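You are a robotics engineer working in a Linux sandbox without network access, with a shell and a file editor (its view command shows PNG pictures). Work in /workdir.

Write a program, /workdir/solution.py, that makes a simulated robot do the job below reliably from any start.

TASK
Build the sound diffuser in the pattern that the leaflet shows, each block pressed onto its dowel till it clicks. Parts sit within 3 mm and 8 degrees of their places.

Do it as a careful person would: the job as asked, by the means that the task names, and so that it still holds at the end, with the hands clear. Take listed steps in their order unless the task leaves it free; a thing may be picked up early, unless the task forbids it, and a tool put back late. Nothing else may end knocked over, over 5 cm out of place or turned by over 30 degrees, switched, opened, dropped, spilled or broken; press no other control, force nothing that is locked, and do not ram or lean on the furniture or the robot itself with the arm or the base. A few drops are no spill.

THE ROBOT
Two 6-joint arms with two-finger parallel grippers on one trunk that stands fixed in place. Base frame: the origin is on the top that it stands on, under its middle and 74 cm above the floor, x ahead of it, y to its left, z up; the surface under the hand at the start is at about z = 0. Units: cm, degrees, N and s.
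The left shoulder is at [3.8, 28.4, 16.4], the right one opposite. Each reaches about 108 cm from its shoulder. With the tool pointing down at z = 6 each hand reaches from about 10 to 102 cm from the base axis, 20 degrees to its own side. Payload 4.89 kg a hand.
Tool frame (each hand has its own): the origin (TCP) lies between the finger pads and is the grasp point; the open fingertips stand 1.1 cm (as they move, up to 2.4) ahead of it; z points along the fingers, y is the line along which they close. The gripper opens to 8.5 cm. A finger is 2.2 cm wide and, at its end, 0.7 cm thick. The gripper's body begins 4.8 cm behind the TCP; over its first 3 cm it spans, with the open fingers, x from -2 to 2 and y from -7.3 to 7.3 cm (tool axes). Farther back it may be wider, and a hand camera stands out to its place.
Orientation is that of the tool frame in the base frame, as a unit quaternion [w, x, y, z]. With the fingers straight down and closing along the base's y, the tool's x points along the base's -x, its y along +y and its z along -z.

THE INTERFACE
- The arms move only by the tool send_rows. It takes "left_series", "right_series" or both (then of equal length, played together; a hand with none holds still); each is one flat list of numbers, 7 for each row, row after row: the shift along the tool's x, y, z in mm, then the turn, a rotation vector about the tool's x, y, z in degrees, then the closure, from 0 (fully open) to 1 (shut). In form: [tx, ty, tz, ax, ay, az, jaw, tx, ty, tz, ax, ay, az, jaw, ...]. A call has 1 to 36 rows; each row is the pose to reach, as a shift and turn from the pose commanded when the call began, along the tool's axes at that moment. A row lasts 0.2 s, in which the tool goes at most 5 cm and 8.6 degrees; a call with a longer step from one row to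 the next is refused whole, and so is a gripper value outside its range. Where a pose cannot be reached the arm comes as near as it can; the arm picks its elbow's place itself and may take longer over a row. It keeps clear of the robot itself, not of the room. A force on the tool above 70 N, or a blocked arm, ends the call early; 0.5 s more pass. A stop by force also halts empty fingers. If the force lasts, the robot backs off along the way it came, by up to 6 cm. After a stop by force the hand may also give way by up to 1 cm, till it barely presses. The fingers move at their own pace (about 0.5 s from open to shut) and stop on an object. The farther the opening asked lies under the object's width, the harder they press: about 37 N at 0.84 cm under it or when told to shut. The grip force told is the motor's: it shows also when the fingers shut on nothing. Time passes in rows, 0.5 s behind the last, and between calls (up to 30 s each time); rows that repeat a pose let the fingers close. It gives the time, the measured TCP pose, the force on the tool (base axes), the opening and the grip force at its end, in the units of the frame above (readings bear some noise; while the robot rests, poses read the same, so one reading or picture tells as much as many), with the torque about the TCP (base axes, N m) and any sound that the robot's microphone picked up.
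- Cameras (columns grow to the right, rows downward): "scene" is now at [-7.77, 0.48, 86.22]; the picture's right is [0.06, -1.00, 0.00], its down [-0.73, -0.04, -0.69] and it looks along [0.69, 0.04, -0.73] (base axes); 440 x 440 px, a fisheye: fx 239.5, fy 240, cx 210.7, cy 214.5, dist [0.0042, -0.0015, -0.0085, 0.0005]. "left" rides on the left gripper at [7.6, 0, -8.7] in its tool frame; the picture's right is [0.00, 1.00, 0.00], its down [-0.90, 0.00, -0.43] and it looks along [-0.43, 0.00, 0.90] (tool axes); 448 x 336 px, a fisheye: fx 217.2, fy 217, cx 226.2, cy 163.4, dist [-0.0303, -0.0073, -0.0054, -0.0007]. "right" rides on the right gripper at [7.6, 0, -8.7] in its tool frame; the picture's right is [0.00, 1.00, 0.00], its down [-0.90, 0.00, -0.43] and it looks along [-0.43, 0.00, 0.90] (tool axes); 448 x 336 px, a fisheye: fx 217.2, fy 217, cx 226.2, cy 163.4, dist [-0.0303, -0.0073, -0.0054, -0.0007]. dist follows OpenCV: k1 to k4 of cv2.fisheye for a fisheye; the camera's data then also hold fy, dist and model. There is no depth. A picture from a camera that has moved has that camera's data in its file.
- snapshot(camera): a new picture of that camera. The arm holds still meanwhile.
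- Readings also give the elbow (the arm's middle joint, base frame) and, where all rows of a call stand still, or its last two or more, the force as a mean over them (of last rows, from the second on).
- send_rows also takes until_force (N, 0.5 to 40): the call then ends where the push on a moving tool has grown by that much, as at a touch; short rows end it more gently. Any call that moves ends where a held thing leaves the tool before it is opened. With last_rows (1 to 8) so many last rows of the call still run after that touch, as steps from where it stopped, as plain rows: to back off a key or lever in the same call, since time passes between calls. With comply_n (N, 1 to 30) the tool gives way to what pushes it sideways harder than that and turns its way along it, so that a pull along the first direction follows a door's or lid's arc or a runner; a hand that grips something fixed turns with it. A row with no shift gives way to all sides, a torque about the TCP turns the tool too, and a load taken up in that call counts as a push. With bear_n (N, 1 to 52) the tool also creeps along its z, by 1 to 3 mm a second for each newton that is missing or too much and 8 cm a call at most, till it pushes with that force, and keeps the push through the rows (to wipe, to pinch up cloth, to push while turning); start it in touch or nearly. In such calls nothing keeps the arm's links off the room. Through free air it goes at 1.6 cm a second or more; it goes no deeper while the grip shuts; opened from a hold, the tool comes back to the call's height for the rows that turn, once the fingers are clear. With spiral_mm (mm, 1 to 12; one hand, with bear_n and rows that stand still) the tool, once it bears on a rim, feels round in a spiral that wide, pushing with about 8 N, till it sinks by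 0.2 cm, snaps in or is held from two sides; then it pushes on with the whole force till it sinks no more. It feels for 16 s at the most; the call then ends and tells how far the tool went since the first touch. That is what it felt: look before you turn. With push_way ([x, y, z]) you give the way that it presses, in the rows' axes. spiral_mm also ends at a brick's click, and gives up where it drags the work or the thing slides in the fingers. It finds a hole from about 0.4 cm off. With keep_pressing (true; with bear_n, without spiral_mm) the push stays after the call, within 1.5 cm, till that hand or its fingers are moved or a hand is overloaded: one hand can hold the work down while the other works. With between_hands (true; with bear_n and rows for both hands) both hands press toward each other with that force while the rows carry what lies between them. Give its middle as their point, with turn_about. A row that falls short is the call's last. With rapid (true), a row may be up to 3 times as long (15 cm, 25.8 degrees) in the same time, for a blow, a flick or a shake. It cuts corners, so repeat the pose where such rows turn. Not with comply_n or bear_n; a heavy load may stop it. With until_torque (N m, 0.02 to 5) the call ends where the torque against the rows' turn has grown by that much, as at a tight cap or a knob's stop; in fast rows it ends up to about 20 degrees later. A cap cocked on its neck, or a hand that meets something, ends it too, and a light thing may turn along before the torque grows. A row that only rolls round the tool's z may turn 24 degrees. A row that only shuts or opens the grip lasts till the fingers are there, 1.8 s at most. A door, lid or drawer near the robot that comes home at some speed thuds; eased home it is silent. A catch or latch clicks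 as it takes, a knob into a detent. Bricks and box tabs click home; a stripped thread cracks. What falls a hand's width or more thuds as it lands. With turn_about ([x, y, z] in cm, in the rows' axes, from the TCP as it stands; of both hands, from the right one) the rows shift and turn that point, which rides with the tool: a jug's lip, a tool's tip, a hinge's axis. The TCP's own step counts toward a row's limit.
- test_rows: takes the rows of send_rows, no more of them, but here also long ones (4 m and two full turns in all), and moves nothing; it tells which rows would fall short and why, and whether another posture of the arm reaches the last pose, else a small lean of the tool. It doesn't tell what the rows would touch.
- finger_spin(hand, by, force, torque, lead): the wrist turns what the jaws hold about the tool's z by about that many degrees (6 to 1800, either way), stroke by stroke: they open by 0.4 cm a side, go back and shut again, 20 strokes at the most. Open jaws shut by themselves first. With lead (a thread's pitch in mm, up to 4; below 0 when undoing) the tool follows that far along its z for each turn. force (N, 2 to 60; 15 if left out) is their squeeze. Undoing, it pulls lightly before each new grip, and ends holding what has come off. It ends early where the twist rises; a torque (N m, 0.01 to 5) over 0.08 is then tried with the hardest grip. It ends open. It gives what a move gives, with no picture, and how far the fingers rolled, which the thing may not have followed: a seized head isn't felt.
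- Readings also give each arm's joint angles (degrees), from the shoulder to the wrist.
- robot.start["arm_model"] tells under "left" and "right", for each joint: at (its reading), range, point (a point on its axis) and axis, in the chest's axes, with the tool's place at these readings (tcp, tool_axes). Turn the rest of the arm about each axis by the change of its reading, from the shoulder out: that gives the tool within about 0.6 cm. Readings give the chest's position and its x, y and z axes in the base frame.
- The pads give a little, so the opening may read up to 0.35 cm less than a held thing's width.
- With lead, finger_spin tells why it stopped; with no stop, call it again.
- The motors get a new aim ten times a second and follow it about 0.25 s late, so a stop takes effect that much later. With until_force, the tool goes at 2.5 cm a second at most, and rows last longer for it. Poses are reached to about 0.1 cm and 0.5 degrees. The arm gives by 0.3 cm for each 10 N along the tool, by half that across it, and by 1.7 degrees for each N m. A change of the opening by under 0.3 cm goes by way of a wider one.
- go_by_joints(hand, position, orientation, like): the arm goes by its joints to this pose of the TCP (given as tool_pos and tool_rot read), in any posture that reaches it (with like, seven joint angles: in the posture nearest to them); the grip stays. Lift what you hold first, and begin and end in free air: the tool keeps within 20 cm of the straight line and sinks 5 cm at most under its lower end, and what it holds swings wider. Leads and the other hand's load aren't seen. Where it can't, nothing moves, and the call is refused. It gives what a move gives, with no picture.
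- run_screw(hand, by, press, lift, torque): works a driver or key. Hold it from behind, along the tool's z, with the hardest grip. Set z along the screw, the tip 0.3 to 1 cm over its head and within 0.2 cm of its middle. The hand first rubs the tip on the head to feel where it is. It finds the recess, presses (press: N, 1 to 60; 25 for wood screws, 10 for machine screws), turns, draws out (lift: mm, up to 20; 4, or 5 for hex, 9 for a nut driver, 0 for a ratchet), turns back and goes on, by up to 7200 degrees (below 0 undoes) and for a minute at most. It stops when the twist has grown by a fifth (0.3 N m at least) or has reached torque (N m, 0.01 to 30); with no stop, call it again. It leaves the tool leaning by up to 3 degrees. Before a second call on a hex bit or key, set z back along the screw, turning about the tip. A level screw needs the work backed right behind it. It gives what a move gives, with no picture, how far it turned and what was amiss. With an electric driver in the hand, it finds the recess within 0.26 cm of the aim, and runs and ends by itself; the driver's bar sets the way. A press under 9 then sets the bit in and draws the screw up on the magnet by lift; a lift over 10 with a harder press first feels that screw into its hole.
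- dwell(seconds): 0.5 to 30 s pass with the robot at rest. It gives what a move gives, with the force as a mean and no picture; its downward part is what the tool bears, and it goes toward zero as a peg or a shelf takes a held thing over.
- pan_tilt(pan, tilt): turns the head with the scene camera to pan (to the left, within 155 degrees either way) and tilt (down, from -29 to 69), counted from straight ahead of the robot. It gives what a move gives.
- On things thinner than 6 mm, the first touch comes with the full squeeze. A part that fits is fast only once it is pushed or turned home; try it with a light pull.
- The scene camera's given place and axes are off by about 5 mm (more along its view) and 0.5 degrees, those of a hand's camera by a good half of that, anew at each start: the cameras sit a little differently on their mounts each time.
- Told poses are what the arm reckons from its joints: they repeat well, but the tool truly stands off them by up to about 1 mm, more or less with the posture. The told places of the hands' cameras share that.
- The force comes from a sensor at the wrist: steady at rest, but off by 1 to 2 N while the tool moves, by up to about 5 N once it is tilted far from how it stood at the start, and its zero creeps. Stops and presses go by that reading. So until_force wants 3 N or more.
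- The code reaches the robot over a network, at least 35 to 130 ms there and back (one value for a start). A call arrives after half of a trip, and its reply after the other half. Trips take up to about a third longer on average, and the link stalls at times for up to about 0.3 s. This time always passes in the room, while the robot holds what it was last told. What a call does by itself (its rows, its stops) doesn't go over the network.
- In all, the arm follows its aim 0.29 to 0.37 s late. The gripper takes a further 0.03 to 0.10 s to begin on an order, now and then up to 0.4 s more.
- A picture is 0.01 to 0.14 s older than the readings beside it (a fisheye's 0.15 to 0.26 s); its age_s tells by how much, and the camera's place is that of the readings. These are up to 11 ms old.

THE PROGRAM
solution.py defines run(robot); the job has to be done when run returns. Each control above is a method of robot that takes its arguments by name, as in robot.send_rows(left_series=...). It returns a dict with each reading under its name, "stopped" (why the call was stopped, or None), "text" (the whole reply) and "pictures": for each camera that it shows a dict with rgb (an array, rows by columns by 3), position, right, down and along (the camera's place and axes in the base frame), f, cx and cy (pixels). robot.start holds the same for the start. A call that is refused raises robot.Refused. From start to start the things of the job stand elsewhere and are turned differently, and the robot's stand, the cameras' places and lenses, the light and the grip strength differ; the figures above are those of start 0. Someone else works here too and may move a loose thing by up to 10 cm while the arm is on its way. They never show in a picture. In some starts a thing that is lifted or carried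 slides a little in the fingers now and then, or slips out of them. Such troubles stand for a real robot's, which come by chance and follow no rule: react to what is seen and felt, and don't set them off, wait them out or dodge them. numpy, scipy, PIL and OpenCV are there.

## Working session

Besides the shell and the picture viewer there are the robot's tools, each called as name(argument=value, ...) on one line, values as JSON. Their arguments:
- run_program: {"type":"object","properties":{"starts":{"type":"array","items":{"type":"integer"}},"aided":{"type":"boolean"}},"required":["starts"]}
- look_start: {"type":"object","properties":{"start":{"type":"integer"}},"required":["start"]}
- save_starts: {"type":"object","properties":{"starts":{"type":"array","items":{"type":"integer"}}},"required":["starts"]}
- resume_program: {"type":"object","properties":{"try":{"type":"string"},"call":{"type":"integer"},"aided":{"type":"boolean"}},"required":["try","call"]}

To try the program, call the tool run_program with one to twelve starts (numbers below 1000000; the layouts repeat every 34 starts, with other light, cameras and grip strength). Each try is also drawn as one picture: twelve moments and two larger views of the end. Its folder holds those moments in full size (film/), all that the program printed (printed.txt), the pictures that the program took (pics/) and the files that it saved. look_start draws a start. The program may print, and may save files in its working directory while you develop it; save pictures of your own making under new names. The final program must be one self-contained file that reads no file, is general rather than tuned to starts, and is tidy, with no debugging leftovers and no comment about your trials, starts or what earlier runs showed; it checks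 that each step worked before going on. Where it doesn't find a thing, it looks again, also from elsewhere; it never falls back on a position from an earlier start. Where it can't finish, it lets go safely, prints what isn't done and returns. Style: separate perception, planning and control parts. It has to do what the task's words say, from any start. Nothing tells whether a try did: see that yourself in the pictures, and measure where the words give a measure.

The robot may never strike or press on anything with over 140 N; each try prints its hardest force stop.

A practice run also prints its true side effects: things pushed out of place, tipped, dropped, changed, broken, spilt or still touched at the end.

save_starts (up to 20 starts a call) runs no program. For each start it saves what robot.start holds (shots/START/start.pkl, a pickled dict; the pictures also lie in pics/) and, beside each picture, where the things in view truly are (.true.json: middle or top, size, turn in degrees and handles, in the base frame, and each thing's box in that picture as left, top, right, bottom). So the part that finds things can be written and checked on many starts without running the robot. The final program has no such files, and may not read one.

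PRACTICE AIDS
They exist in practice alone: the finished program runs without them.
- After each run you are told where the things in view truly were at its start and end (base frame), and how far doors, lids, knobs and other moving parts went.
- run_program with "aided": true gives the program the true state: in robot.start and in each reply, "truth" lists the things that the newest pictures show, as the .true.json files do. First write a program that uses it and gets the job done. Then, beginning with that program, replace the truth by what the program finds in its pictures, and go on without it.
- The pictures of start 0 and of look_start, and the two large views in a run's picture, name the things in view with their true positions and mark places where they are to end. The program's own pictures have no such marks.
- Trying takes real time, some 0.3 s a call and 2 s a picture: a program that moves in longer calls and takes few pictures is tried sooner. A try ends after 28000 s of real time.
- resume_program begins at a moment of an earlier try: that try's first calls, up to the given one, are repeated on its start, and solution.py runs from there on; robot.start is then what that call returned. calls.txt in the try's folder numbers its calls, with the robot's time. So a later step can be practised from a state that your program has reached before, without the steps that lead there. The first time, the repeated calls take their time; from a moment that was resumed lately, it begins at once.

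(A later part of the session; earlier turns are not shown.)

run_program(starts=[133,135,144,145,146,147,148,149,150,151,152,153])

```text
start 133: the program ran to its end; ended at 576 s after 286 calls; force stops 0; side effects: none; picture: runs/034_start133/film.png
truly, at the start (base frame, cm): diffuser frame middle [39.3, 6.1, 1.6], turned 1.0 degrees; diffuser block middle [21.0, 14.4, 1.5], turned -68.0 degrees; diffuser block middle [32.5, -21.9, 2.6], turned -124.0 degrees; diffuser block middle [55.1, 39.4, 2.3], turned -91.0 degrees; diffuser block middle [36.5, -12.8, 3.9], turned 80.0 degrees; diffuser block middle [50.9, 20.4, 4.0], turned 99.0 degrees; diffuser block middle [20.0, 4.4, 4.0], turned -159.0 degrees; diffuser block middle [41.9, 29.1, 5.1], turned 91.0 degrees; diffuser block middle [57.0, -20.2, 3.2], turned 80.0 degrees; diffuser block middle [35.9, 21.3, 3.4], turned -125.0 degrees; diffuser block middle [37.7, -31.8, 6.4], turned -30.0 degrees; diffuser block middle [34.1, 41.6, 6.4], turned 170.0 degrees; diffuser block middle [27.1, -34.6, 6.4], turned 55.0 degrees; diffuser leaflet middle [66.8, 9.3, 13.3], turned -93.0 degrees; block board middle [38.5, -23.5, 0.6], turned -90.0 degrees; block board middle [38.5, 37.5, 0.6], turned -90.0 degrees
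truly, at the end (base frame, cm): diffuser frame middle [39.0, 6.1, 1.6], turned 1.0 degrees; diffuser block middle [32.1, -0.3, 3.5], turned -89.0 degrees; diffuser block middle [36.7, 4.5, 3.5], turned -89.0 degrees; diffuser block middle [41.3, 9.3, 3.5], turned -90.0 degrees; diffuser block middle [46.1, 4.7, 4.8], turned 1.0 degrees; diffuser block middle [41.4, 4.6, 6.0], turned 91.0 degrees; diffuser block middle [46.0, 9.4, 6.0], turned -89.0 degrees; diffuser block middle [36.8, -0.2, 6.0], turned 91.0 degrees; diffuser block middle [31.9, 9.1, 4.8], turned -178.0 degrees; diffuser block middle [41.5, -0.1, 4.8], turned -179.0 degrees; diffuser block middle [32.0, 4.4, 7.3], turned 91.0 degrees; diffuser block middle [36.6, 9.2, 7.3], turned 91.0 degrees; diffuser block middle [46.2, 0.0, 7.3], turned -89.0 degrees
truly, parts that move: film viewer take-up reel turns from 0 (shut) to 360 (open) degrees: 0 at the start, 0 to 0 on the way, 0 at the end

start 135: the program ran to its end; ended at 725 s after 367 calls; force stops 0; side effects: none; picture: runs/034_start135/film.png
truly, at the start (base frame, cm): diffuser frame middle [22.1, -4.5, 1.6], turned -105.0 degrees; diffuser block middle [21.7, 30.7, 2.6], turned 30.0 degrees; diffuser block middle [50.4, -35.0, 1.5], turned 86.0 degrees; diffuser block middle [24.1, 42.5, 2.4], turned -43.0 degrees; diffuser block middle [22.5, -34.6, 3.9], turned 1.0 degrees; diffuser block middle [42.2, 6.9, 4.0], turned -65.0 degrees; diffuser block middle [30.4, -53.4, 2.3], turned -29.0 degrees; diffuser block middle [54.5, 26.2, 2.3], turned -36.0 degrees; diffuser block middle [13.3, -28.0, 2.8], turned 128.0 degrees; diffuser block middle [47.8, 37.7, 3.9], turned -138.0 degrees; diffuser block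 middle [44.6, -14.0, 5.3], turned 6.0 degrees; diffuser block middle [35.9, 19.6, 6.4], turned 113.0 degrees; diffuser block middle [50.8, -43.4, 5.3], turned 105.0 degrees; diffuser leaflet middle [62.8, -8.6, 13.3], turned -92.0 degrees; block board middle [32.3, -33.4, 0.6], turned -89.0 degrees; block board middle [33.5, 27.5, 0.6], turned -90.0 degrees
truly, at the end (base frame, cm): diffuser frame middle [21.8, -4.4, 1.6], turned -105.0 degrees; diffuser block middle [24.2, -7.5, 3.5], turned -15.0 degrees; diffuser block middle [20.9, -1.8, 3.5], turned 165.0 degrees; diffuser block middle [17.5, 4.0, 3.5], turned 165.0 degrees; diffuser block middle [26.6, 1.6, 4.8], turned 165.0 degrees; diffuser block middle [16.3, -0.5, 6.0], turned -15.0 degrees; diffuser block middle [19.6, -6.3, 6.0], turned -15.0 degrees; diffuser block middle [23.0, -12.0, 6.0], turned 165.0 degrees; diffuser block middle [15.1, -5.1, 4.8], turned 75.0 degrees; diffuser block middle [18.4, -10.8, 4.8], turned 165.0 degrees; diffuser block middle [13.9, -9.6, 7.3], turned -15.0 degrees; diffuser block middle [22.1, 2.8, 7.3], turned 165.0 degrees; diffuser block middle [25.4, -3.0, 7.3], turned 76.0 degrees
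truly, parts that move: film viewer take-up reel turns from 0 (shut) to 360 (open) degrees: 0 at the start, 0 to 0 on the way, 0 at the end

start 144: the program ran to its end; ended at 579 s after 292 calls; force stops 0; side effects: none; picture: runs/034_start144/film.png
truly, at the start (base frame, cm): diffuser frame middle [37.8, 1.3, 1.6], turned 100.0 degrees; diffuser block middle [57.0, 40.9, 1.5], turned 5.0 degrees; diffuser block middle [27.5, -15.8, 2.6], turned -131.0 degrees; diffuser block middle [21.5, -1.1, 1.5], turned -21.0 degrees; diffuser block middle [19.1, -34.5, 2.8], turned -113.0 degrees; diffuser block middle [37.2, 30.7, 5.1], turned -150.0 degrees; diffuser block middle [20.2, -7.7, 4.0], turned 96.0 degrees; diffuser block middle [35.6, 22.3, 5.1], turned -105.0 degrees; diffuser block middle [29.8, -44.0, 3.5], turned 53.0 degrees; diffuser block middle [47.4, 45.9, 3.9], turned 20.0 degrees; diffuser block middle [48.6, -36.1, 6.4], turned -158.0 degrees; diffuser block middle [46.3, 24.2, 6.4], turned 47.0 degrees; diffuser block middle [28.9, -34.0, 6.4], turned 21.0 degrees; diffuser leaflet middle [66.3, -1.1, 13.3], turned -89.0 degrees; block board middle [38.5, -28.5, 0.6], turned -90.0 degrees; block board middle [38.5, 32.5, 0.6], turned -90.0 degrees
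truly, at the end (base frame, cm): diffuser frame middle [37.6, 1.4, 1.6], turned 100.0 degrees; diffuser block middle [45.0, -4.5, 3.5], turned -80.0 degrees; diffuser block middle [34.1, 3.2, 3.5], turned -80.0 degrees; diffuser block middle [39.6, -0.7, 3.5], turned 9.0 degrees; diffuser block middle [38.0, 8.6, 4.8], turned 99.0 degrees; diffuser block middle [33.4, 7.8, 6.0], turned -171.0 degrees; diffuser block middle [44.2, 0.1, 6.0], turned 10.0 degrees; diffuser block middle [38.8, 3.9, 6.0], turned -81.0 degrees; diffuser block middle [35.7, -6.1, 4.8], turned 99.0 degrees; diffuser block middle [43.4, 4.7, 4.8], turned 9.0 degrees; diffuser block middle [34.9, -1.5, 7.3], turned -80.0 degrees; diffuser block middle [42.6, 9.4, 7.3], turned 9.0 degrees; diffuser block middle [40.3, -5.3, 7.3], turned 9.0 degrees
truly, parts that move: film viewer take-up reel turns from 0 (shut) to 360 (open) degrees: 0 at the start, 0 to 0 on the way, 0 at the end

start 145: the program ran to its end; ended at 769 s after 382 calls; force stops 0; side effects: none; picture: runs/034_start145/film.png
truly, at the start (base frame, cm): diffuser frame middle [37.4, -2.5, 1.6], turned -92.0 degrees; diffuser block middle [42.7, 43.9, 2.1], turned 167.0 degrees; diffuser block middle [38.5, -18.6, 2.4], turned 30.0 degrees; diffuser block middle [19.4, 38.3, 2.1], turned -41.0 degrees; diffuser block middle [23.2, -37.3, 3.9], turned 74.0 degrees; diffuser block middle [32.8, 38.3, 5.1], turned 176.0 degrees; diffuser block middle [31.4, -53.5, 2.3], turned -67.0 degrees; diffuser block middle [21.8, -5.2, 4.0], turned 142.0 degrees; diffuser block middle [19.9, -24.3, 3.2], turned -70.0 degrees; diffuser block middle [28.5, 25.0, 3.9], turned 48.0 degrees; diffuser block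 middle [47.9, -42.2, 6.4], turned 147.0 degrees; diffuser block middle [44.0, 28.9, 6.4], turned 150.0 degrees; diffuser block middle [61.6, -29.6, 2.3], turned 1.0 degrees; diffuser leaflet middle [66.7, 7.7, 13.3], turned -92.0 degrees; block board middle [36.3, 29.0, 0.6], turned -100.0 degrees; block board middle [38.5, -33.5, 0.6], turned -90.0 degrees
truly, at the end (base frame, cm): diffuser frame middle [37.2, -2.5, 1.6], turned -92.0 degrees; diffuser block middle [31.2, 4.8, 3.5], turned 178.0 degrees; diffuser block middle [40.3, -4.9, 3.5], turned 88.0 degrees; diffuser block middle [35.7, -0.1, 3.5], turned -2.0 degrees; diffuser block middle [40.6, 4.5, 4.8], turned -91.0 degrees; diffuser block middle [35.6, -4.8, 6.0], turned 178.0 degrees; diffuser block middle [40.1, -9.6, 6.0], turned 179.0 degrees; diffuser block middle [31.0, 0.1, 6.0], turned 178.0 degrees; diffuser block middle [30.9, -4.6, 4.8], turned -92.0 degrees; diffuser block middle [35.4, -9.5, 4.8], turned -2.0 degrees; diffuser block middle [40.4, -0.2, 7.3], turned 178.0 degrees; diffuser block middle [35.9, 4.6, 7.3], turned 178.0 degrees; diffuser block middle [30.7, -9.3, 7.3], turned -2.0 degrees
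truly, parts that move: film viewer take-up reel turns from 0 (shut) to 360 (open) degrees: 0 at the start, 0 to 0 on the way, 0 at the end

start 146: the program ran to its end; ended at 650 s after 312 calls; force stops 0; side effects: none; picture: runs/034_start146/film.png
truly, at the start (base frame, cm): diffuser frame middle [41.3, 7.0, 1.6], turned -78.0 degrees; diffuser block middle [27.8, 32.4, 2.6], turned 116.0 degrees; diffuser block middle [32.2, -37.0, 2.4], turned -138.0 degrees; diffuser block middle [21.5, 17.9, 1.5], turned -101.0 degrees; diffuser block middle [37.5, -15.2, 3.9], turned -53.0 degrees; diffuser block middle [55.5, 32.0, 4.1], turned -104.0 degrees; diffuser block middle [28.3, -20.5, 5.1], turned 108.0 degrees; diffuser block middle [45.5, 25.1, 5.1], turned 80.0 degrees; diffuser block middle [28.2, -11.5, 3.9], turned 39.0 degrees; diffuser block middle [37.2, 39.8, 3.9], turned 180.0 degrees; diffuser block middle [36.7, -22.9, 6.4], turned 179.0 degrees; diffuser block middle [37.5, 26.2, 6.4], turned 50.0 degrees; diffuser block middle [51.5, -31.1, 6.4], turned -110.0 degrees; diffuser leaflet middle [67.8, 16.6, 13.3], turned -90.0 degrees; block board middle [35.9, 39.0, 0.6], turned -98.0 degrees; block board middle [36.9, -22.1, 0.6], turned -90.0 degrees
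truly, at the end (base frame, cm): diffuser frame middle [41.1, 6.9, 1.6], turned -78.0 degrees; diffuser block middle [33.4, 12.4, 3.5], turned -168.0 degrees; diffuser block middle [44.6, 5.3, 3.5], turned 12.0 degrees; diffuser block middle [39.0, 8.9, 3.5], turned -78.0 degrees; diffuser block middle [35.5, 3.3, 4.8], turned 13.0 degrees; diffuser block middle [40.0, 4.3, 6.0], turned -168.0 degrees; diffuser block middle [34.4, 7.8, 6.0], turned -168.0 degrees; diffuser block middle [45.6, 0.7, 6.0], turned 103.0 degrees; diffuser block middle [41.1, -0.3, 4.8], turned -168.0 degrees; diffuser block middle [42.6, 14.5, 4.8], turned -168.0 degrees; diffuser block middle [36.5, -1.3, 7.3], turned 102.0 degrees; diffuser block middle [38.0, 13.4, 7.3], turned 103.0 degrees; diffuser block middle [43.6, 9.9, 7.3], turned 12.0 degrees
truly, parts that move: film viewer take-up reel turns from 0 (shut) to 360 (open) degrees: 0 at the start, 0 to 0 on the way, 0 at the end

start 147: the program ran to its end; ended at 754 s after 358 calls; force stops 0; side effects: none; picture: runs/034_start147/film.png
truly, at the start (base frame, cm): diffuser frame middle [37.8, 7.7, 1.6], turned -26.0 degrees; diffuser block middle [32.9, 51.9, 2.6], turned -48.0 degrees; diffuser block middle [18.5, -30.4, 1.5], turned -64.0 degrees; diffuser block middle [54.6, 34.1, 2.1], turned -9.0 degrees; diffuser block middle [36.9, -17.6, 3.9], turned -5.0 degrees; diffuser block middle [18.9, 37.4, 4.5], turned -172.0 degrees; diffuser block middle [45.8, -27.4, 5.1], turned 92.0 degrees; diffuser block middle [18.3, 46.3, 4.0], turned 139.0 degrees; diffuser block middle [37.1, -24.8, 3.9], turned -136.0 degrees; diffuser block middle [28.1, 42.7, 3.9], turned 23.0 degrees; diffuser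 block middle [20.7, -10.9, 5.3], turned 90.0 degrees; diffuser block middle [37.4, 41.3, 6.4], turned 129.0 degrees; diffuser block middle [49.4, -14.4, 6.4], turned -67.0 degrees; block board middle [37.6, 41.1, 0.6], turned -93.0 degrees; block board middle [38.5, -23.5, 0.6], turned -90.0 degrees; diffuser leaflet middle [66.5, 7.3, 13.3], turned -93.0 degrees
truly, at the end (base frame, cm): diffuser frame middle [37.7, 7.7, 1.6], turned -27.0 degrees; diffuser block middle [34.9, 7.3, 3.5], turned -117.0 degrees; diffuser block middle [28.6, 5.3, 3.5], turned -27.0 degrees; diffuser block middle [41.2, 9.4, 3.5], turned -26.0 degrees; diffuser block middle [32.8, 13.7, 4.8], turned 63.0 degrees; diffuser block middle [45.4, 7.3, 6.0], turned 63.0 degrees; diffuser block middle [32.8, 3.1, 6.0], turned 153.0 degrees; diffuser block middle [39.1, 5.2, 6.0], turned -27.0 degrees; diffuser block middle [37.0, 1.0, 4.8], turned -117.0 degrees; diffuser block middle [43.3, 3.1, 4.8], turned -27.0 degrees; diffuser block middle [41.2, -1.1, 7.3], turned 63.0 degrees; diffuser block middle [37.0, 11.5, 7.3], turned 63.0 degrees; diffuser block middle [30.7, 9.5, 7.3], turned 153.0 degrees
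truly, parts that move: film viewer take-up reel turns from 0 (shut) to 360 (open) degrees: 0 at the start, 0 to 0 on the way, 0 at the end

start 148: the program ran to its end; ended at 682 s after 348 calls; force stops 0; side effects: none; picture: runs/034_start148/film.png
truly, at the start (base frame, cm): diffuser frame middle [36.6, -4.4, 1.6], turned -174.0 degrees; diffuser block middle [13.6, 10.7, 1.5], turned 41.0 degrees; diffuser block middle [45.6, -43.4, 2.6], turned 0.0 degrees; diffuser block middle [24.6, 43.5, 2.1], turned -4.0 degrees; diffuser block middle [30.1, -35.0, 3.9], turned 115.0 degrees; diffuser block middle [21.8, 10.8, 4.6], turned 137.0 degrees; diffuser block middle [33.1, -50.7, 2.3], turned 128.0 degrees; diffuser block middle [36.7, 35.1, 5.1], turned 82.0 degrees; diffuser block middle [18.4, -32.3, 3.9], turned 99.0 degrees; diffuser block middle [25.1, 35.0, 3.9], turned 100.0 degrees; diffuser block middle [22.8, -21.1, 6.4], turned -138.0 degrees; diffuser block middle [51.8, 26.2, 5.3], turned -1.0 degrees; diffuser block middle [42.0, -22.4, 6.4], turned 124.0 degrees; block board middle [33.5, 27.5, 0.6], turned -90.0 degrees; diffuser leaflet middle [61.4, -1.2, 13.3], turned -92.0 degrees; block board middle [32.0, -31.8, 0.6], turned -87.0 degrees
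truly, at the end (base frame, cm): diffuser frame middle [36.5, -4.2, 1.6], turned -174.0 degrees; diffuser block middle [42.8, 2.8, 3.5], turned 6.0 degrees; diffuser block middle [34.4, -7.5, 3.5], turned -84.0 degrees; diffuser block middle [38.6, -2.4, 3.5], turned 6.0 degrees; diffuser block middle [43.8, -6.6, 4.8], turned -174.0 degrees; diffuser block middle [29.8, -8.0, 6.0], turned 96.0 degrees; diffuser block middle [34.0, -2.9, 6.0], turned -174.0 degrees; diffuser block middle [38.1, 2.3, 6.0], turned 6.0 degrees; diffuser block middle [33.5, 1.8, 4.8], turned -174.0 degrees; diffuser block middle [29.3, -3.4, 4.8], turned 96.0 degrees; diffuser block middle [28.8, 1.3, 7.3], turned -84.0 degrees; diffuser block middle [43.3, -1.9, 7.3], turned 6.0 degrees; diffuser block middle [39.1, -7.1, 7.3], turned -174.0 degrees
truly, parts that move: film viewer take-up reel turns from 0 (shut) to 360 (open) degrees: 0 at the start, 0 to 0 on the way, 0 at the end

start 149: the program ran to its end; ended at 720 s after 357 calls; force stops 0; side effects: none; picture: runs/034_start149/film.png
truly, at the start (base frame, cm): diffuser frame middle [32.9, 4.1, 1.6], turned 169.0 degrees; diffuser block middle [57.3, 40.4, 1.5], turned 169.0 degrees; diffuser block middle [57.4, -24.1, 1.5], turned -158.0 degrees; diffuser block middle [38.2, 22.6, 2.6], turned 131.0 degrees; diffuser block middle [28.4, -37.5, 3.9], turned -104.0 degrees; diffuser block middle [45.0, 29.2, 5.1], turned -134.0 degrees; diffuser block middle [49.1, -43.3, 2.3], turned -161.0 degrees; diffuser block middle [47.2, 52.3, 2.3], turned -95.0 degrees; diffuser block middle [49.7, -3.8, 2.8], turned -169.0 degrees; diffuser block middle [22.9, 40.2, 3.9], turned 160.0 degrees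; diffuser block middle [37.9, -34.7, 6.4], turned -175.0 degrees; diffuser block middle [23.0, 25.6, 6.4], turned -122.0 degrees; diffuser block middle [47.9, -19.4, 6.4], turned -153.0 degrees; diffuser leaflet middle [68.1, 5.0, 13.3], turned -90.0 degrees; block board middle [37.5, -24.6, 0.6], turned -87.0 degrees; block board middle [34.3, 36.6, 0.6], turned -105.0 degrees
truly, at the end (base frame, cm): diffuser frame middle [32.7, 4.1, 1.6], turned 169.0 degrees; diffuser block middle [29.8, 1.5, 3.5], turned -11.0 degrees; diffuser block middle [35.3, 5.2, 3.5], turned 169.0 degrees; diffuser block middle [40.8, 8.9, 3.5], turned 79.0 degrees; diffuser block middle [26.1, 7.1, 4.8], turned 79.0 degrees; diffuser block middle [36.2, 9.8, 6.0], turned 169.0 degrees; diffuser block middle [25.2, 2.5, 6.0], turned 169.0 degrees; diffuser block middle [30.7, 6.2, 6.0], turned 79.0 degrees; diffuser block middle [39.0, -0.3, 4.8], turned 79.0 degrees; diffuser block middle [31.6, 10.8, 4.8], turned 79.0 degrees; diffuser block middle [39.9, 4.3, 7.3], turned 169.0 degrees; diffuser block middle [27.0, 11.7, 7.3], turned -101.0 degrees; diffuser block middle [34.4, 0.6, 7.3], turned 169.0 degrees
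truly, parts that move: film viewer take-up reel turns from 0 (shut) to 360 (open) degrees: 0 at the start, 0 to 0 on the way, 0 at the end

start 150: the program ran to its end; ended at 672 s after 326 calls; force stops 0; side effects: none; picture: runs/034_start150/film.png
truly, at the start (base frame, cm): diffuser frame middle [36.9, -16.2, 1.6], turned -178.0 degrees; diffuser block middle [23.4, 14.7, 2.6], turned 162.0 degrees; diffuser block middle [34.2, -34.6, 2.6], turned 33.0 degrees; diffuser block middle [44.4, 26.9, 2.6], turned 12.0 degrees; diffuser block middle [18.6, -28.3, 2.8], turned 65.0 degrees; diffuser block middle [32.1, 11.6, 5.1], turned -33.0 degrees; diffuser block middle [57.7, -51.9, 4.0], turned -27.0 degrees; diffuser block middle [57.5, 26.7, 4.0], turned -114.0 degrees; diffuser block middle [42.9, -62.1, 2.3], turned 19.0 degrees; diffuser block middle [38.3, 1.9, 3.5], turned 125.0 degrees; diffuser block middle [47.1, -31.4, 6.4], turned -161.0 degrees; diffuser block middle [23.7, 25.5, 6.4], turned -26.0 degrees; diffuser block middle [36.7, -49.4, 6.4], turned 10.0 degrees; block board middle [38.5, -43.5, 0.6], turned -90.0 degrees; block board middle [37.6, 17.4, 0.6], turned -90.0 degrees; diffuser leaflet middle [65.6, -24.5, 13.3], turned -91.0 degrees
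truly, at the end (base frame, cm): diffuser frame middle [36.8, -16.2, 1.6], turned -178.0 degrees; diffuser block middle [43.7, -9.7, 3.5], turned -178.0 degrees; diffuser block middle [34.6, -19.4, 3.5], turned -88.0 degrees; diffuser block middle [39.1, -14.6, 3.5], turned 2.0 degrees; diffuser block middle [29.7, -14.9, 4.8], turned 2.0 degrees; diffuser block middle [29.9, -19.6, 6.0], turned -178.0 degrees; diffuser block middle [34.4, -14.7, 6.0], turned 2.0 degrees; diffuser block middle [39.0, -9.9, 6.0], turned -178.0 degrees; diffuser block middle [44.0, -19.1, 4.8], turned 2.0 degrees; diffuser block middle [34.3, -10.0, 4.8], turned 91.0 degrees; diffuser block middle [43.8, -14.4, 7.3], turned -178.0 degrees; diffuser block middle [29.6, -10.2, 7.3], turned 2.0 degrees; diffuser block middle [39.3, -19.3, 7.3], turned 2.0 degrees
truly, parts that move: film viewer take-up reel turns from 0 (shut) to 360 (open) degrees: 0 at the start, 0 to 0 on the way, 0 at the end

start 151: the program ran to its end; ended at 765 s after 391 calls; force stops 0; side effects: none; picture: runs/034_start151/film.png
truly, at the start (base frame, cm): diffuser frame middle [31.4, -0.7, 1.6], turned -111.0 degrees; diffuser block middle [20.8, 19.9, 2.1], turned 15.0 degrees; diffuser block middle [50.4, -6.7, 1.5], turned 179.0 degrees; diffuser block middle [31.5, 36.9, 2.6], turned -151.0 degrees; diffuser block middle [25.9, -32.7, 3.9], turned -48.0 degrees; diffuser block middle [62.0, 30.5, 2.3], turned -99.0 degrees; diffuser block middle [32.5, -41.4, 5.1], turned 40.0 degrees; diffuser block middle [40.8, 35.2, 5.1], turned -150.0 degrees; diffuser block middle [36.1, -33.4, 3.9], turned 157.0 degrees; diffuser block middle [30.2, 23.7, 3.9], turned 77.0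 degrees; diffuser block middle [57.6, -28.8, 5.3], turned -66.0 degrees; diffuser block middle [14.8, 29.9, 2.3], turned 96.0 degrees; diffuser block middle [48.4, -22.7, 6.4], turned 137.0 degrees; diffuser leaflet middle [67.1, -1.2, 13.3], turned -90.0 degrees; block board middle [38.1, -30.6, 0.6], turned -91.0 degrees; block board middle [38.5, 32.5, 0.6], turned -90.0 degrees
truly, at the end (base frame, cm): diffuser frame middle [31.3, -0.7, 1.6], turned -111.0 degrees; diffuser block middle [33.4, -3.9, 3.5], turned -20.0 degrees; diffuser block middle [30.6, 2.1, 3.5], turned 159.0 degrees; diffuser block middle [27.9, 8.2, 3.5], turned -111.0 degrees; diffuser block middle [27.3, -6.7, 4.8], turned -110.0 degrees; diffuser block middle [29.0, -2.3, 6.0], turned -110.0 degrees; diffuser block middle [31.7, -8.3, 6.0], turned -20.0 degrees; diffuser block middle [26.2, 3.8, 6.0], turned -111.0 degrees; diffuser block middle [24.6, -0.7, 4.8], turned -21.0 degrees; diffuser block middle [36.7, 4.9, 4.8], turned 69.0 degrees; diffuser block middle [35.0, 0.5, 7.3], turned -20.0 degrees; diffuser block middle [22.9, -5.1, 7.3], turned -111.0 degrees; diffuser block middle [32.3, 6.5, 7.3], turned -110.0 degrees
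truly, parts that move: film viewer take-up reel turns from 0 (shut) to 360 (open) degrees: 0 at the start, 0 to 0 on the way, 0 at the end

start 152: the program ran to its end; ended at 834 s after 418 calls; force stops 0; side effects: none; picture: runs/034_start152/film.png
truly, at the start (base frame, cm): diffuser frame middle [37.6, -6.6, 1.6], turned -91.0 degrees; diffuser block middle [27.6, 17.3, 2.6], turned -166.0 degrees; diffuser block middle [33.7, -29.6, 2.6], turned 95.0 degrees; diffuser block middle [19.3, 18.2, 1.5], turned 115.0 degrees; diffuser block middle [36.6, -43.2, 3.9], turned -56.0 degrees; diffuser block middle [44.2, 23.1, 5.1], turned -34.0 degrees; diffuser block middle [22.1, -17.0, 4.0], turned -20.0 degrees; diffuser block middle [46.3, 42.6, 2.3], turned -80.0 degrees; diffuser block middle [50.5, -49.3, 3.9], turned -151.0 degrees; diffuser block middle [20.3, 27.1, 3.3], turned 70.0 degrees; diffuser block middle [33.2, -19.6, 4.0], turned -91.0 degrees; diffuser block middle [34.3, 9.4, 6.4], turned -180.0 degrees; diffuser block middle [63.3, -31.2, 2.3], turned 13.0 degrees; diffuser leaflet middle [65.2, -6.4, 13.3], turned -89.0 degrees; block board middle [38.5, -38.5, 0.6], turned -90.0 degrees; block board middle [38.5, 22.5, 0.6], turned -90.0 degrees
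truly, at the end (base frame, cm): diffuser frame middle [37.5, -6.6, 1.6], turned -92.0 degrees; diffuser block middle [31.4, 0.6, 3.5], turned -2.0 degrees; diffuser block middle [40.6, -9.1, 3.5], turned 88.0 degrees; diffuser block middle [36.0, -4.2, 3.5], turned 89.0 degrees; diffuser block middle [31.2, -8.8, 4.8], turned 89.0 degrees; diffuser block middle [31.3, -4.1, 6.0], turned -2.0 degrees; diffuser block middle [40.4, -13.7, 6.0], turned -1.0 degrees; diffuser block middle [35.9, -8.9, 6.0], turned -2.0 degrees; diffuser block middle [40.8, 0.3, 4.8], turned 178.0 degrees; diffuser block middle [35.7, -13.6, 4.8], turned 179.0 degrees; diffuser block middle [40.7, -4.4, 7.3], turned -91.0 degrees; diffuser block middle [36.1, 0.5, 7.3], turned -92.0 degrees; diffuser block middle [31.0, -13.5, 7.3], turned -1.0 degrees
truly, parts that move: film viewer take-up reel turns from 0 (shut) to 360 (open) degrees: 0 at the start, 0 to 0 on the way, 0 at the end

start 153: the program ran to its end; ended at 724 s after 355 calls; force stops 0; side effects: none; picture: runs/034_start153/film.png
truly, at the start (base frame, cm): diffuser frame middle [33.4, 2.7, 1.6], turned -103.0 degrees; diffuser block middle [23.3, 21.2, 2.6], turned -122.0 degrees; diffuser block middle [34.8, -33.0, 2.6], turned 91.0 degrees; diffuser block middle [50.3, 45.5, 2.6], turned 121.0 degrees; diffuser block middle [27.4, -39.7, 3.9], turned -161.0 degrees; diffuser block middle [25.0, 41.6, 5.1], turned 139.0 degrees; diffuser block middle [31.2, -15.7, 5.1], turned 72.0 degrees; diffuser block middle [19.5, 32.2, 4.4], turned 25.0 degrees; diffuser block middle [23.6, -14.8, 3.9], turned 175.0 degrees; diffuser block middle [51.9, 37.2, 3.9], turned -109.0 degrees;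 diffuser block middle [49.4, -11.2, 5.3], turned -164.0 degrees; diffuser block middle [29.7, 53.5, 2.3], turned -156.0 degrees; diffuser block middle [38.3, -14.9, 6.4], turned 169.0 degrees; diffuser leaflet middle [66.7, 7.8, 13.3], turned -91.0 degrees; block board middle [38.5, 32.5, 0.6], turned -90.0 degrees; block board middle [38.5, -28.5, 0.6], turned -90.0 degrees
truly, at the end (base frame, cm): diffuser frame middle [33.3, 2.6, 1.6], turned -103.0 degrees; diffuser block middle [32.3, 5.3, 3.5], turned -103.0 degrees; diffuser block middle [28.8, 10.9, 3.5], turned 167.0 degrees; diffuser block middle [35.8, -0.4, 3.5], turned 167.0 degrees; diffuser block middle [26.7, 1.8, 4.8], turned -13.0 degrees; diffuser block middle [31.2, 0.7, 6.0], turned 77.0 degrees; diffuser block middle [34.7, -5.0, 6.0], turned 77.0 degrees; diffuser block middle [27.7, 6.3, 6.0], turned -13.0 degrees; diffuser block middle [30.1, -3.9, 4.8], turned 77.0 degrees; diffuser block middle [38.0, 8.8, 4.8], turned -104.0 degrees; diffuser block middle [33.4, 9.8, 7.3], turned -103.0 degrees; diffuser block middle [25.6, -2.8, 7.3], turned -13.0 degrees; diffuser block middle [36.9, 4.2, 7.3], turned 167.0 degrees
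truly, parts that move: film viewer take-up reel turns from 0 (shut) to 360 (open) degrees: 0 at the start, 0 to 0 on the way, 0 at the end
```

```bash
cd /workdir; ./sm 034 170 14; grep -h "ERR" runs/034*/log.txt | grep -v "spirals 0" | head -20
```

```text
== 034_start133
[576 p66] END placed 12 calls 222 real 494 cpu 25
== 034_start135
[724 p82] END placed 12 calls 287 real 592 cpu 30
== 034_start144
[579 p66] END placed 12 calls 228 real 498 cpu 25
== 034_start145
[398 p52] LOSE blue[32.79 38.36 5.1] t0 s1.01
[398 p52] the blue block isn't where it was
[769 p84] END placed 12 calls 300 real 635 cpu 32
== 034_start146
[650 p71] END placed 12 calls 243 real 531 cpu 27
== 034_start147
[175 p34] SHORT l [18.47 -30.43 3.29] [18.47, -30.41, 4.41] [69.7, 41.7, 0.0, 78.3, 120.0, 90.0, 4.6] t: 174.8
[176 p34] SHORT l [18.47 -30.43 3.29] [18.47, -30.41, 4.41] [69.7, 41.7, 0.0, 78.3, 120.0, 90.0, 4.6] t: 176.0
[178 p34] SHORT l [18.47 -30.43 10.29] [18.47, -30.4, 11.4] [69.7, 37.4, 0.0, 74.4, 111.9, 90.0, 4.6] t: 177.8
[179 p34] LOSE cream[18.47 -30.43 1.5] t0 s0.86
[179 p34] the cream block wasn't grasped
[450 p56] SHORT r [19.23 45.35 7.55] [19.7, 44.81, 8.73] [64.1, 53.1, 0.0, 58.5, 122.2, 59.7, -69.4] t: 450.0
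[451 p56] SHORT r [19.23 45.35 7.55] [19.7, 44.81, 8.72] [64.1, 53.1, 0.0, 58.6, 122.2, 59.6, -69.4] t: 451.4
[453 p56] SHORT r [21.9 42.77 13.49] [22.36, 42.28, 14.68] [61.5, 47.4, 0.0, 59.8, 116.2, 59.2, -72.2] t: 453.2
[454 p56] LOSE blue[18.26 46.29 4.] t0 s0.99
[454 p56] the blue block wasn't grasped
[754 p80] END placed 12 calls 280 real 583 cpu 30
== 034_start148
[293 p46] SHORT r [18.76 -32.25 6.85] [19.33, -32.21, 8.9] [-7.8, -42.9, 0.0, 151.9, 94.8, 94.5, 164.5] t: 293.0
[294 p46] SHORT r [18.76 -32.25 6.85] [19.33, -32.21, 8.89] [-7.8, -42.9, 0.0, 151.9, 94.8, 94.5, 164.5] t: 294.0
[296 p46] SHORT r [20.55 -31.98 13.61] [21.13, -31.87, 15.68] [-6.2, -42.0, 0.0, 141.4, 85.1, 94.1, 166.1] t: 295.7
[296 p46] the right hand didn't arrive: None
[439 p57] The blue block has slipped out of the right hand.
[682 p79] END placed 12 calls 271 real 575 cpu 29
== 034_start149
[355 p48] SHORT r [46.56 -39.01 57.01] [47.13, -38.78, 56.88] [-14.4, -4.0, 0.0, 59.2, 54.8, 90.0, 0.2] t: 354.6
[720 p80] END placed 12 calls 279 real 576 cpu 30
== 034_start150
[672 p73] END placed 12 calls 255 real 541 cpu 27
== 034_start151
[230 p39] SHORT r [25.18 -28.61 69.57] [25.48, -28.2, 69.77] [1.3, -8.7, 0.0, 33.4, 24.4, 90.1, 1.1] t: 229.5
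[283 p43] LOSE orange[36.2 -33.31 3.85] t0 s0.95
[283 p43] the orange block wasn't grasped
[765 p84] END placed 12 calls 309 real 607 cpu 31
== 034_start152
[198 p38] LOSE cream[27.54 17.32 2.6] t0 s0.85
[198 p38] the cream block wasn't grasped
[834 p93] END placed 12 calls 327 real 650 cpu 35
== 034_start153
[400 p52] The blue block has slipped out of the left hand.
[610 p70] The black block has slipped out of the left hand.
[724 p82] END placed 12 calls 275 real 566 cpu 30
[148 p33]   ERR l cream [ 0.06 -0.08 -0.07] spirals 1 pitch 0
[184 p36]   ERR l cream [ 0.04  0.02 -0.05] spirals 1 pitch 0
[527 p63]   ERR r black [-0.09  0.15  0.15] spirals 1 pitch 1
[640 p76]   ERR l black [-0.02 -0.01  0.13] spirals 1 pitch 0
[182 p36]   ERR l cream [-0.03 -0.05 -0.05] spirals 1 pitch 0
[257 p42]   ERR r orange [-0.03 -0.01  0.07] spirals 1 pitch 1
[344 p48]   ERR l orange [-0.01 -0.06  0.01] spirals 1 pitch 14
[532 p63]   ERR r black [-0.1   0.1   0.07] spirals 1 pitch 0
[182 p36]   ERR l cream [-0.03  0.01  0.01] spirals 1 pitch 1
[452 p58]   ERR r blue [-0.04  0.04  0.12] spirals 1 pitch 0
[273 p43]   ERR r orange [-0.05 -0.05  0.09] spirals 1 pitch 1
[316 p46]   ERR r orange [-0.05 -0.03  0.02] spirals 1 pitch 0
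[357 p49]   ERR l orange [0.04 0.02 0.05] spirals 1 pitch 1
[396 p52]   ERR l blue [-0.02 -0.06  0.05] spirals 1 pitch 1
[282 p43]   ERR l cream [-0.01 -0.03 -0.01] spirals 1 pitch 0
[657 p74]   ERR l black [-0.13 -0.02  0.04] spirals 1 pitch 0
[224 p39]   ERR l cream [ 0.01 -0.07 -0.05] spirals 1 pitch 0
[595 p71]   ERR l blue [-0.05 -0.01 -0.03] spirals 1 pitch 0
[711 p80]   ERR l black [-0.11 -0.04 -0.02] spirals 1 pitch 0
[507 p61]   ERR l blue [-0.06  0.01  0.14] spirals 1 pitch 0
```

View /workdir/runs/034_start133/film.png

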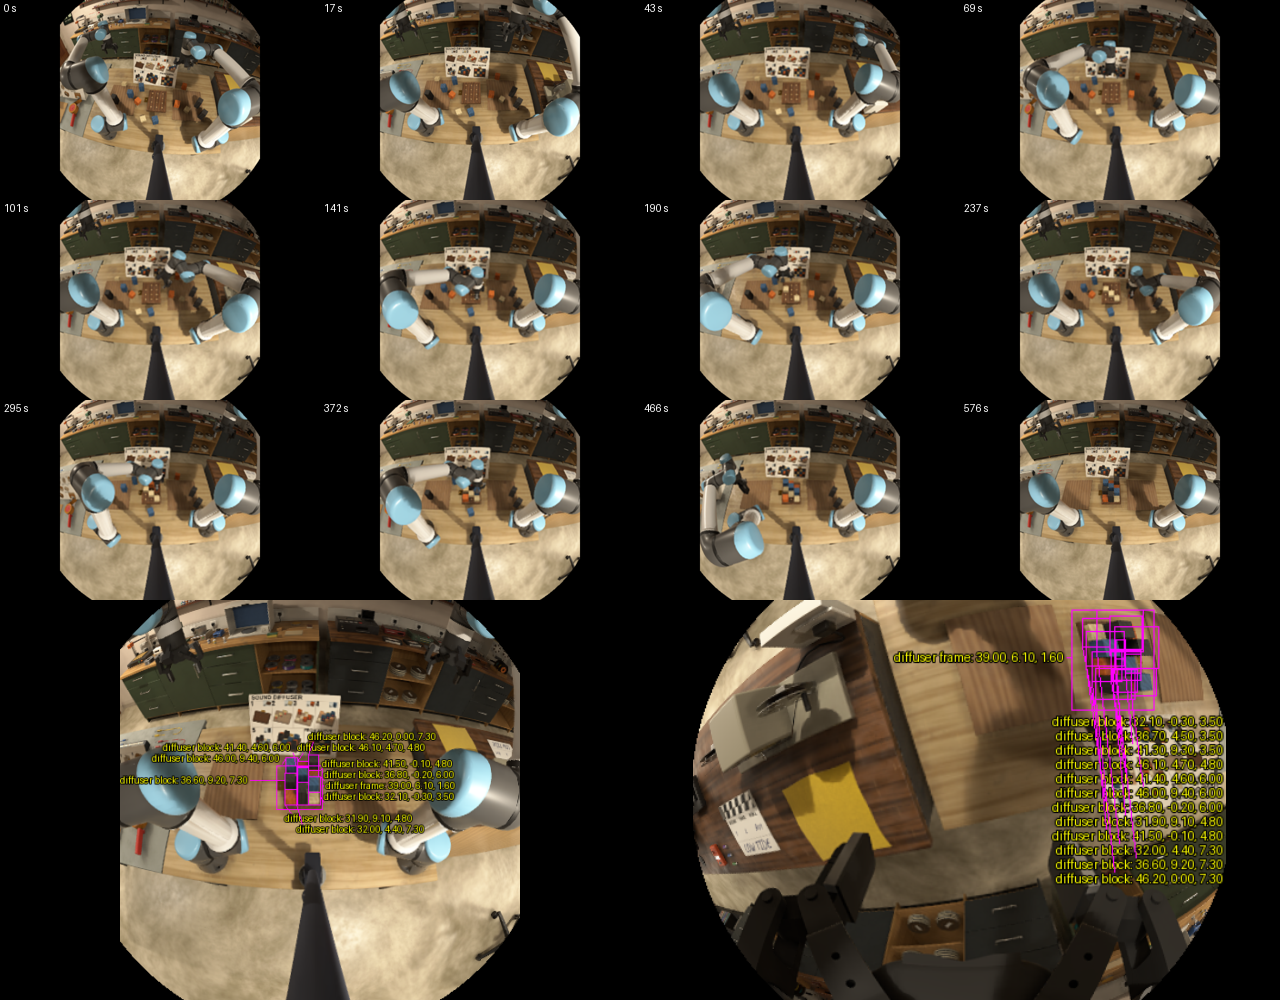

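```bash
cd /workdir; ./tl 034_start151 262 320 'zzzz' 200; echo; ./tl 034_start152 180 235 'zzzz' 200; echo; ./tl 034_start147 160 215 'zzzz' 260
```

```text
[263 p42] PLACED (1, 3) orange 4
[263 p42] pick (right, orange[36.21 -33.4 3.85] t0 s0.95, 7.4, tilt, 0, pitch, 0) 0.3s
[273 p43] hole orange 1 0.109 t 0
[273 p43] tracked orange[36.2 -33.31 3.85] t0 s0.95 True 8
[273 p43] pick (right, orange[36.2 -33.31 3.85] t0 s0.95, 7.4, tilt, 0, pitch, 0) 0.3s
[279 p43] send r 6 p [36.17, -33.37, 8.04] F [0.5, -0.3, 1.9] w 7.4 13 (right hand): F by a None
[283 p43] LOSE orange[36.2 -33.31 3.85] t0 s0.95
[283 p43] PRINT Trying again: the orange block wasnt grasped
[296 p46] look_at [36.2 -33.31 3.] 36 3 of 3
[296 p46] add [36.2 -33.31 3.] {}
[296 p46] pick (left, orange[30.23 23.77 3.85] t0 s0.94, 7.4, tilt, 0, pitch, 0) 0.3s
[305 p47] hole orange 1 0.071 t 0
[305 p47] tracked orange[30.21 23.71 3.85] t0 s0.94 True 8
[305 p47] pick (left, orange[30.21 23.71 3.85] t0 s0.94, 7.4, tilt, 0, pitch, 0) 0.3s
[316 p48] held orange 1.0 82 [0.11 -0.07 -0.04] [0.21 -0.47 -0.1]
[319 p49] held orange 0.96 81 [-0.02 0.02 -0.01] [-0.03 -0.21 -0.11]
[319 p49] frame (([0.04, -0.07]), -0.19) 0.98

[185 p38] hole cream 1 0.007 t 0
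[185 p38] tracked cream[27.54 17.32 2.6] t0 s0.85 True 8
[185 p38] pick (left, cream[27.54 17.32 2.6] t0 s0.85, 7.4, tilt, 0, pitch, 0) 0.4s
[198 p38] LOSE cream[27.54 17.32 2.6] t0 s0.85
[198 p38] PRINT Trying again: the cream block wasnt grasped
[209 p41] look_at [27.54 17.32 3.] 36 3 of 3
[209 p41] add [27.54 17.32 3.] {}
[209 p41] pick (right, cream[19.29 18.24 1.5] t0 s0.80, 7.4, tilt, 0, pitch, 0) 0.5s
[223 p42] hole cream 1 0.021 t 0
[223 p42] tracked cream[19.27 18.19 1.5] t0 s0.80 True 7
[223 p42] pick (right, cream[19.27 18.19 1.5] t0 s0.80, 7.4, tilt, 0, pitch, 0) 0.4s
[234 p43] held cream 0.89 70 [0.04 -0.01 0.05] [0.04 -0.38 -0.07]

[166 p34] hole cream 1 -0.003 t 0
[166 p34] tracked cream[18.47 -30.43 1.5] t0 s0.86 True 8
[166 p34] pick (left, cream[18.47 -30.43 1.5] t0 s0.86, 7.4, tilt, 0, pitch, 0) 0.4s
[175 p34] SHORT l [18.47 -30.43 3.29] [18.47, -30.41, 4.41] [69.7, 41.7, 0.0, 78.3, 120.0, 90.0, 4.6] t: 174.8
[176 p34] SHORT l [18.47 -30.43 3.29] [18.47, -30.41, 4.41] [69.7, 41.7, 0.0, 78.3, 120.0, 90.0, 4.6] t: 176.0
[178 p34] SHORT l [18.47 -30.43 10.29] [18.47, -30.4, 11.4] [69.7, 37.4, 0.0, 74.4, 111.9, 90.0, 4.6] t: 177.8
[179 p34] LOSE cream[18.47 -30.43 1.5] t0 s0.86
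[179 p34] PRINT Trying again: the cream block wasnt grasped
[204 p37] look_at [18.47 -30.43 3.] 36 3 of 3
[204 p37] add [18.47 -30.43 3.] {cream: -1}
[204 p37] look_at [5.24 -52.5 3.14] 26 0 of 2
[204 p37] pick (left, cream[32.89 51.91 2.6] t0 s0.81, 7.4, tilt, 15, pitch, 15) 0.5s
[213 p38] hole cream 1 0.035 t 0
[213 p38] tracked cream[32.95 51.95 2.6] t0 s0.81 True 8
[213 p38] pick (left, cream[32.95 51.95 2.6] t0 s0.81, 7.4, tilt, 15, pitch, 15) 0.4s
```

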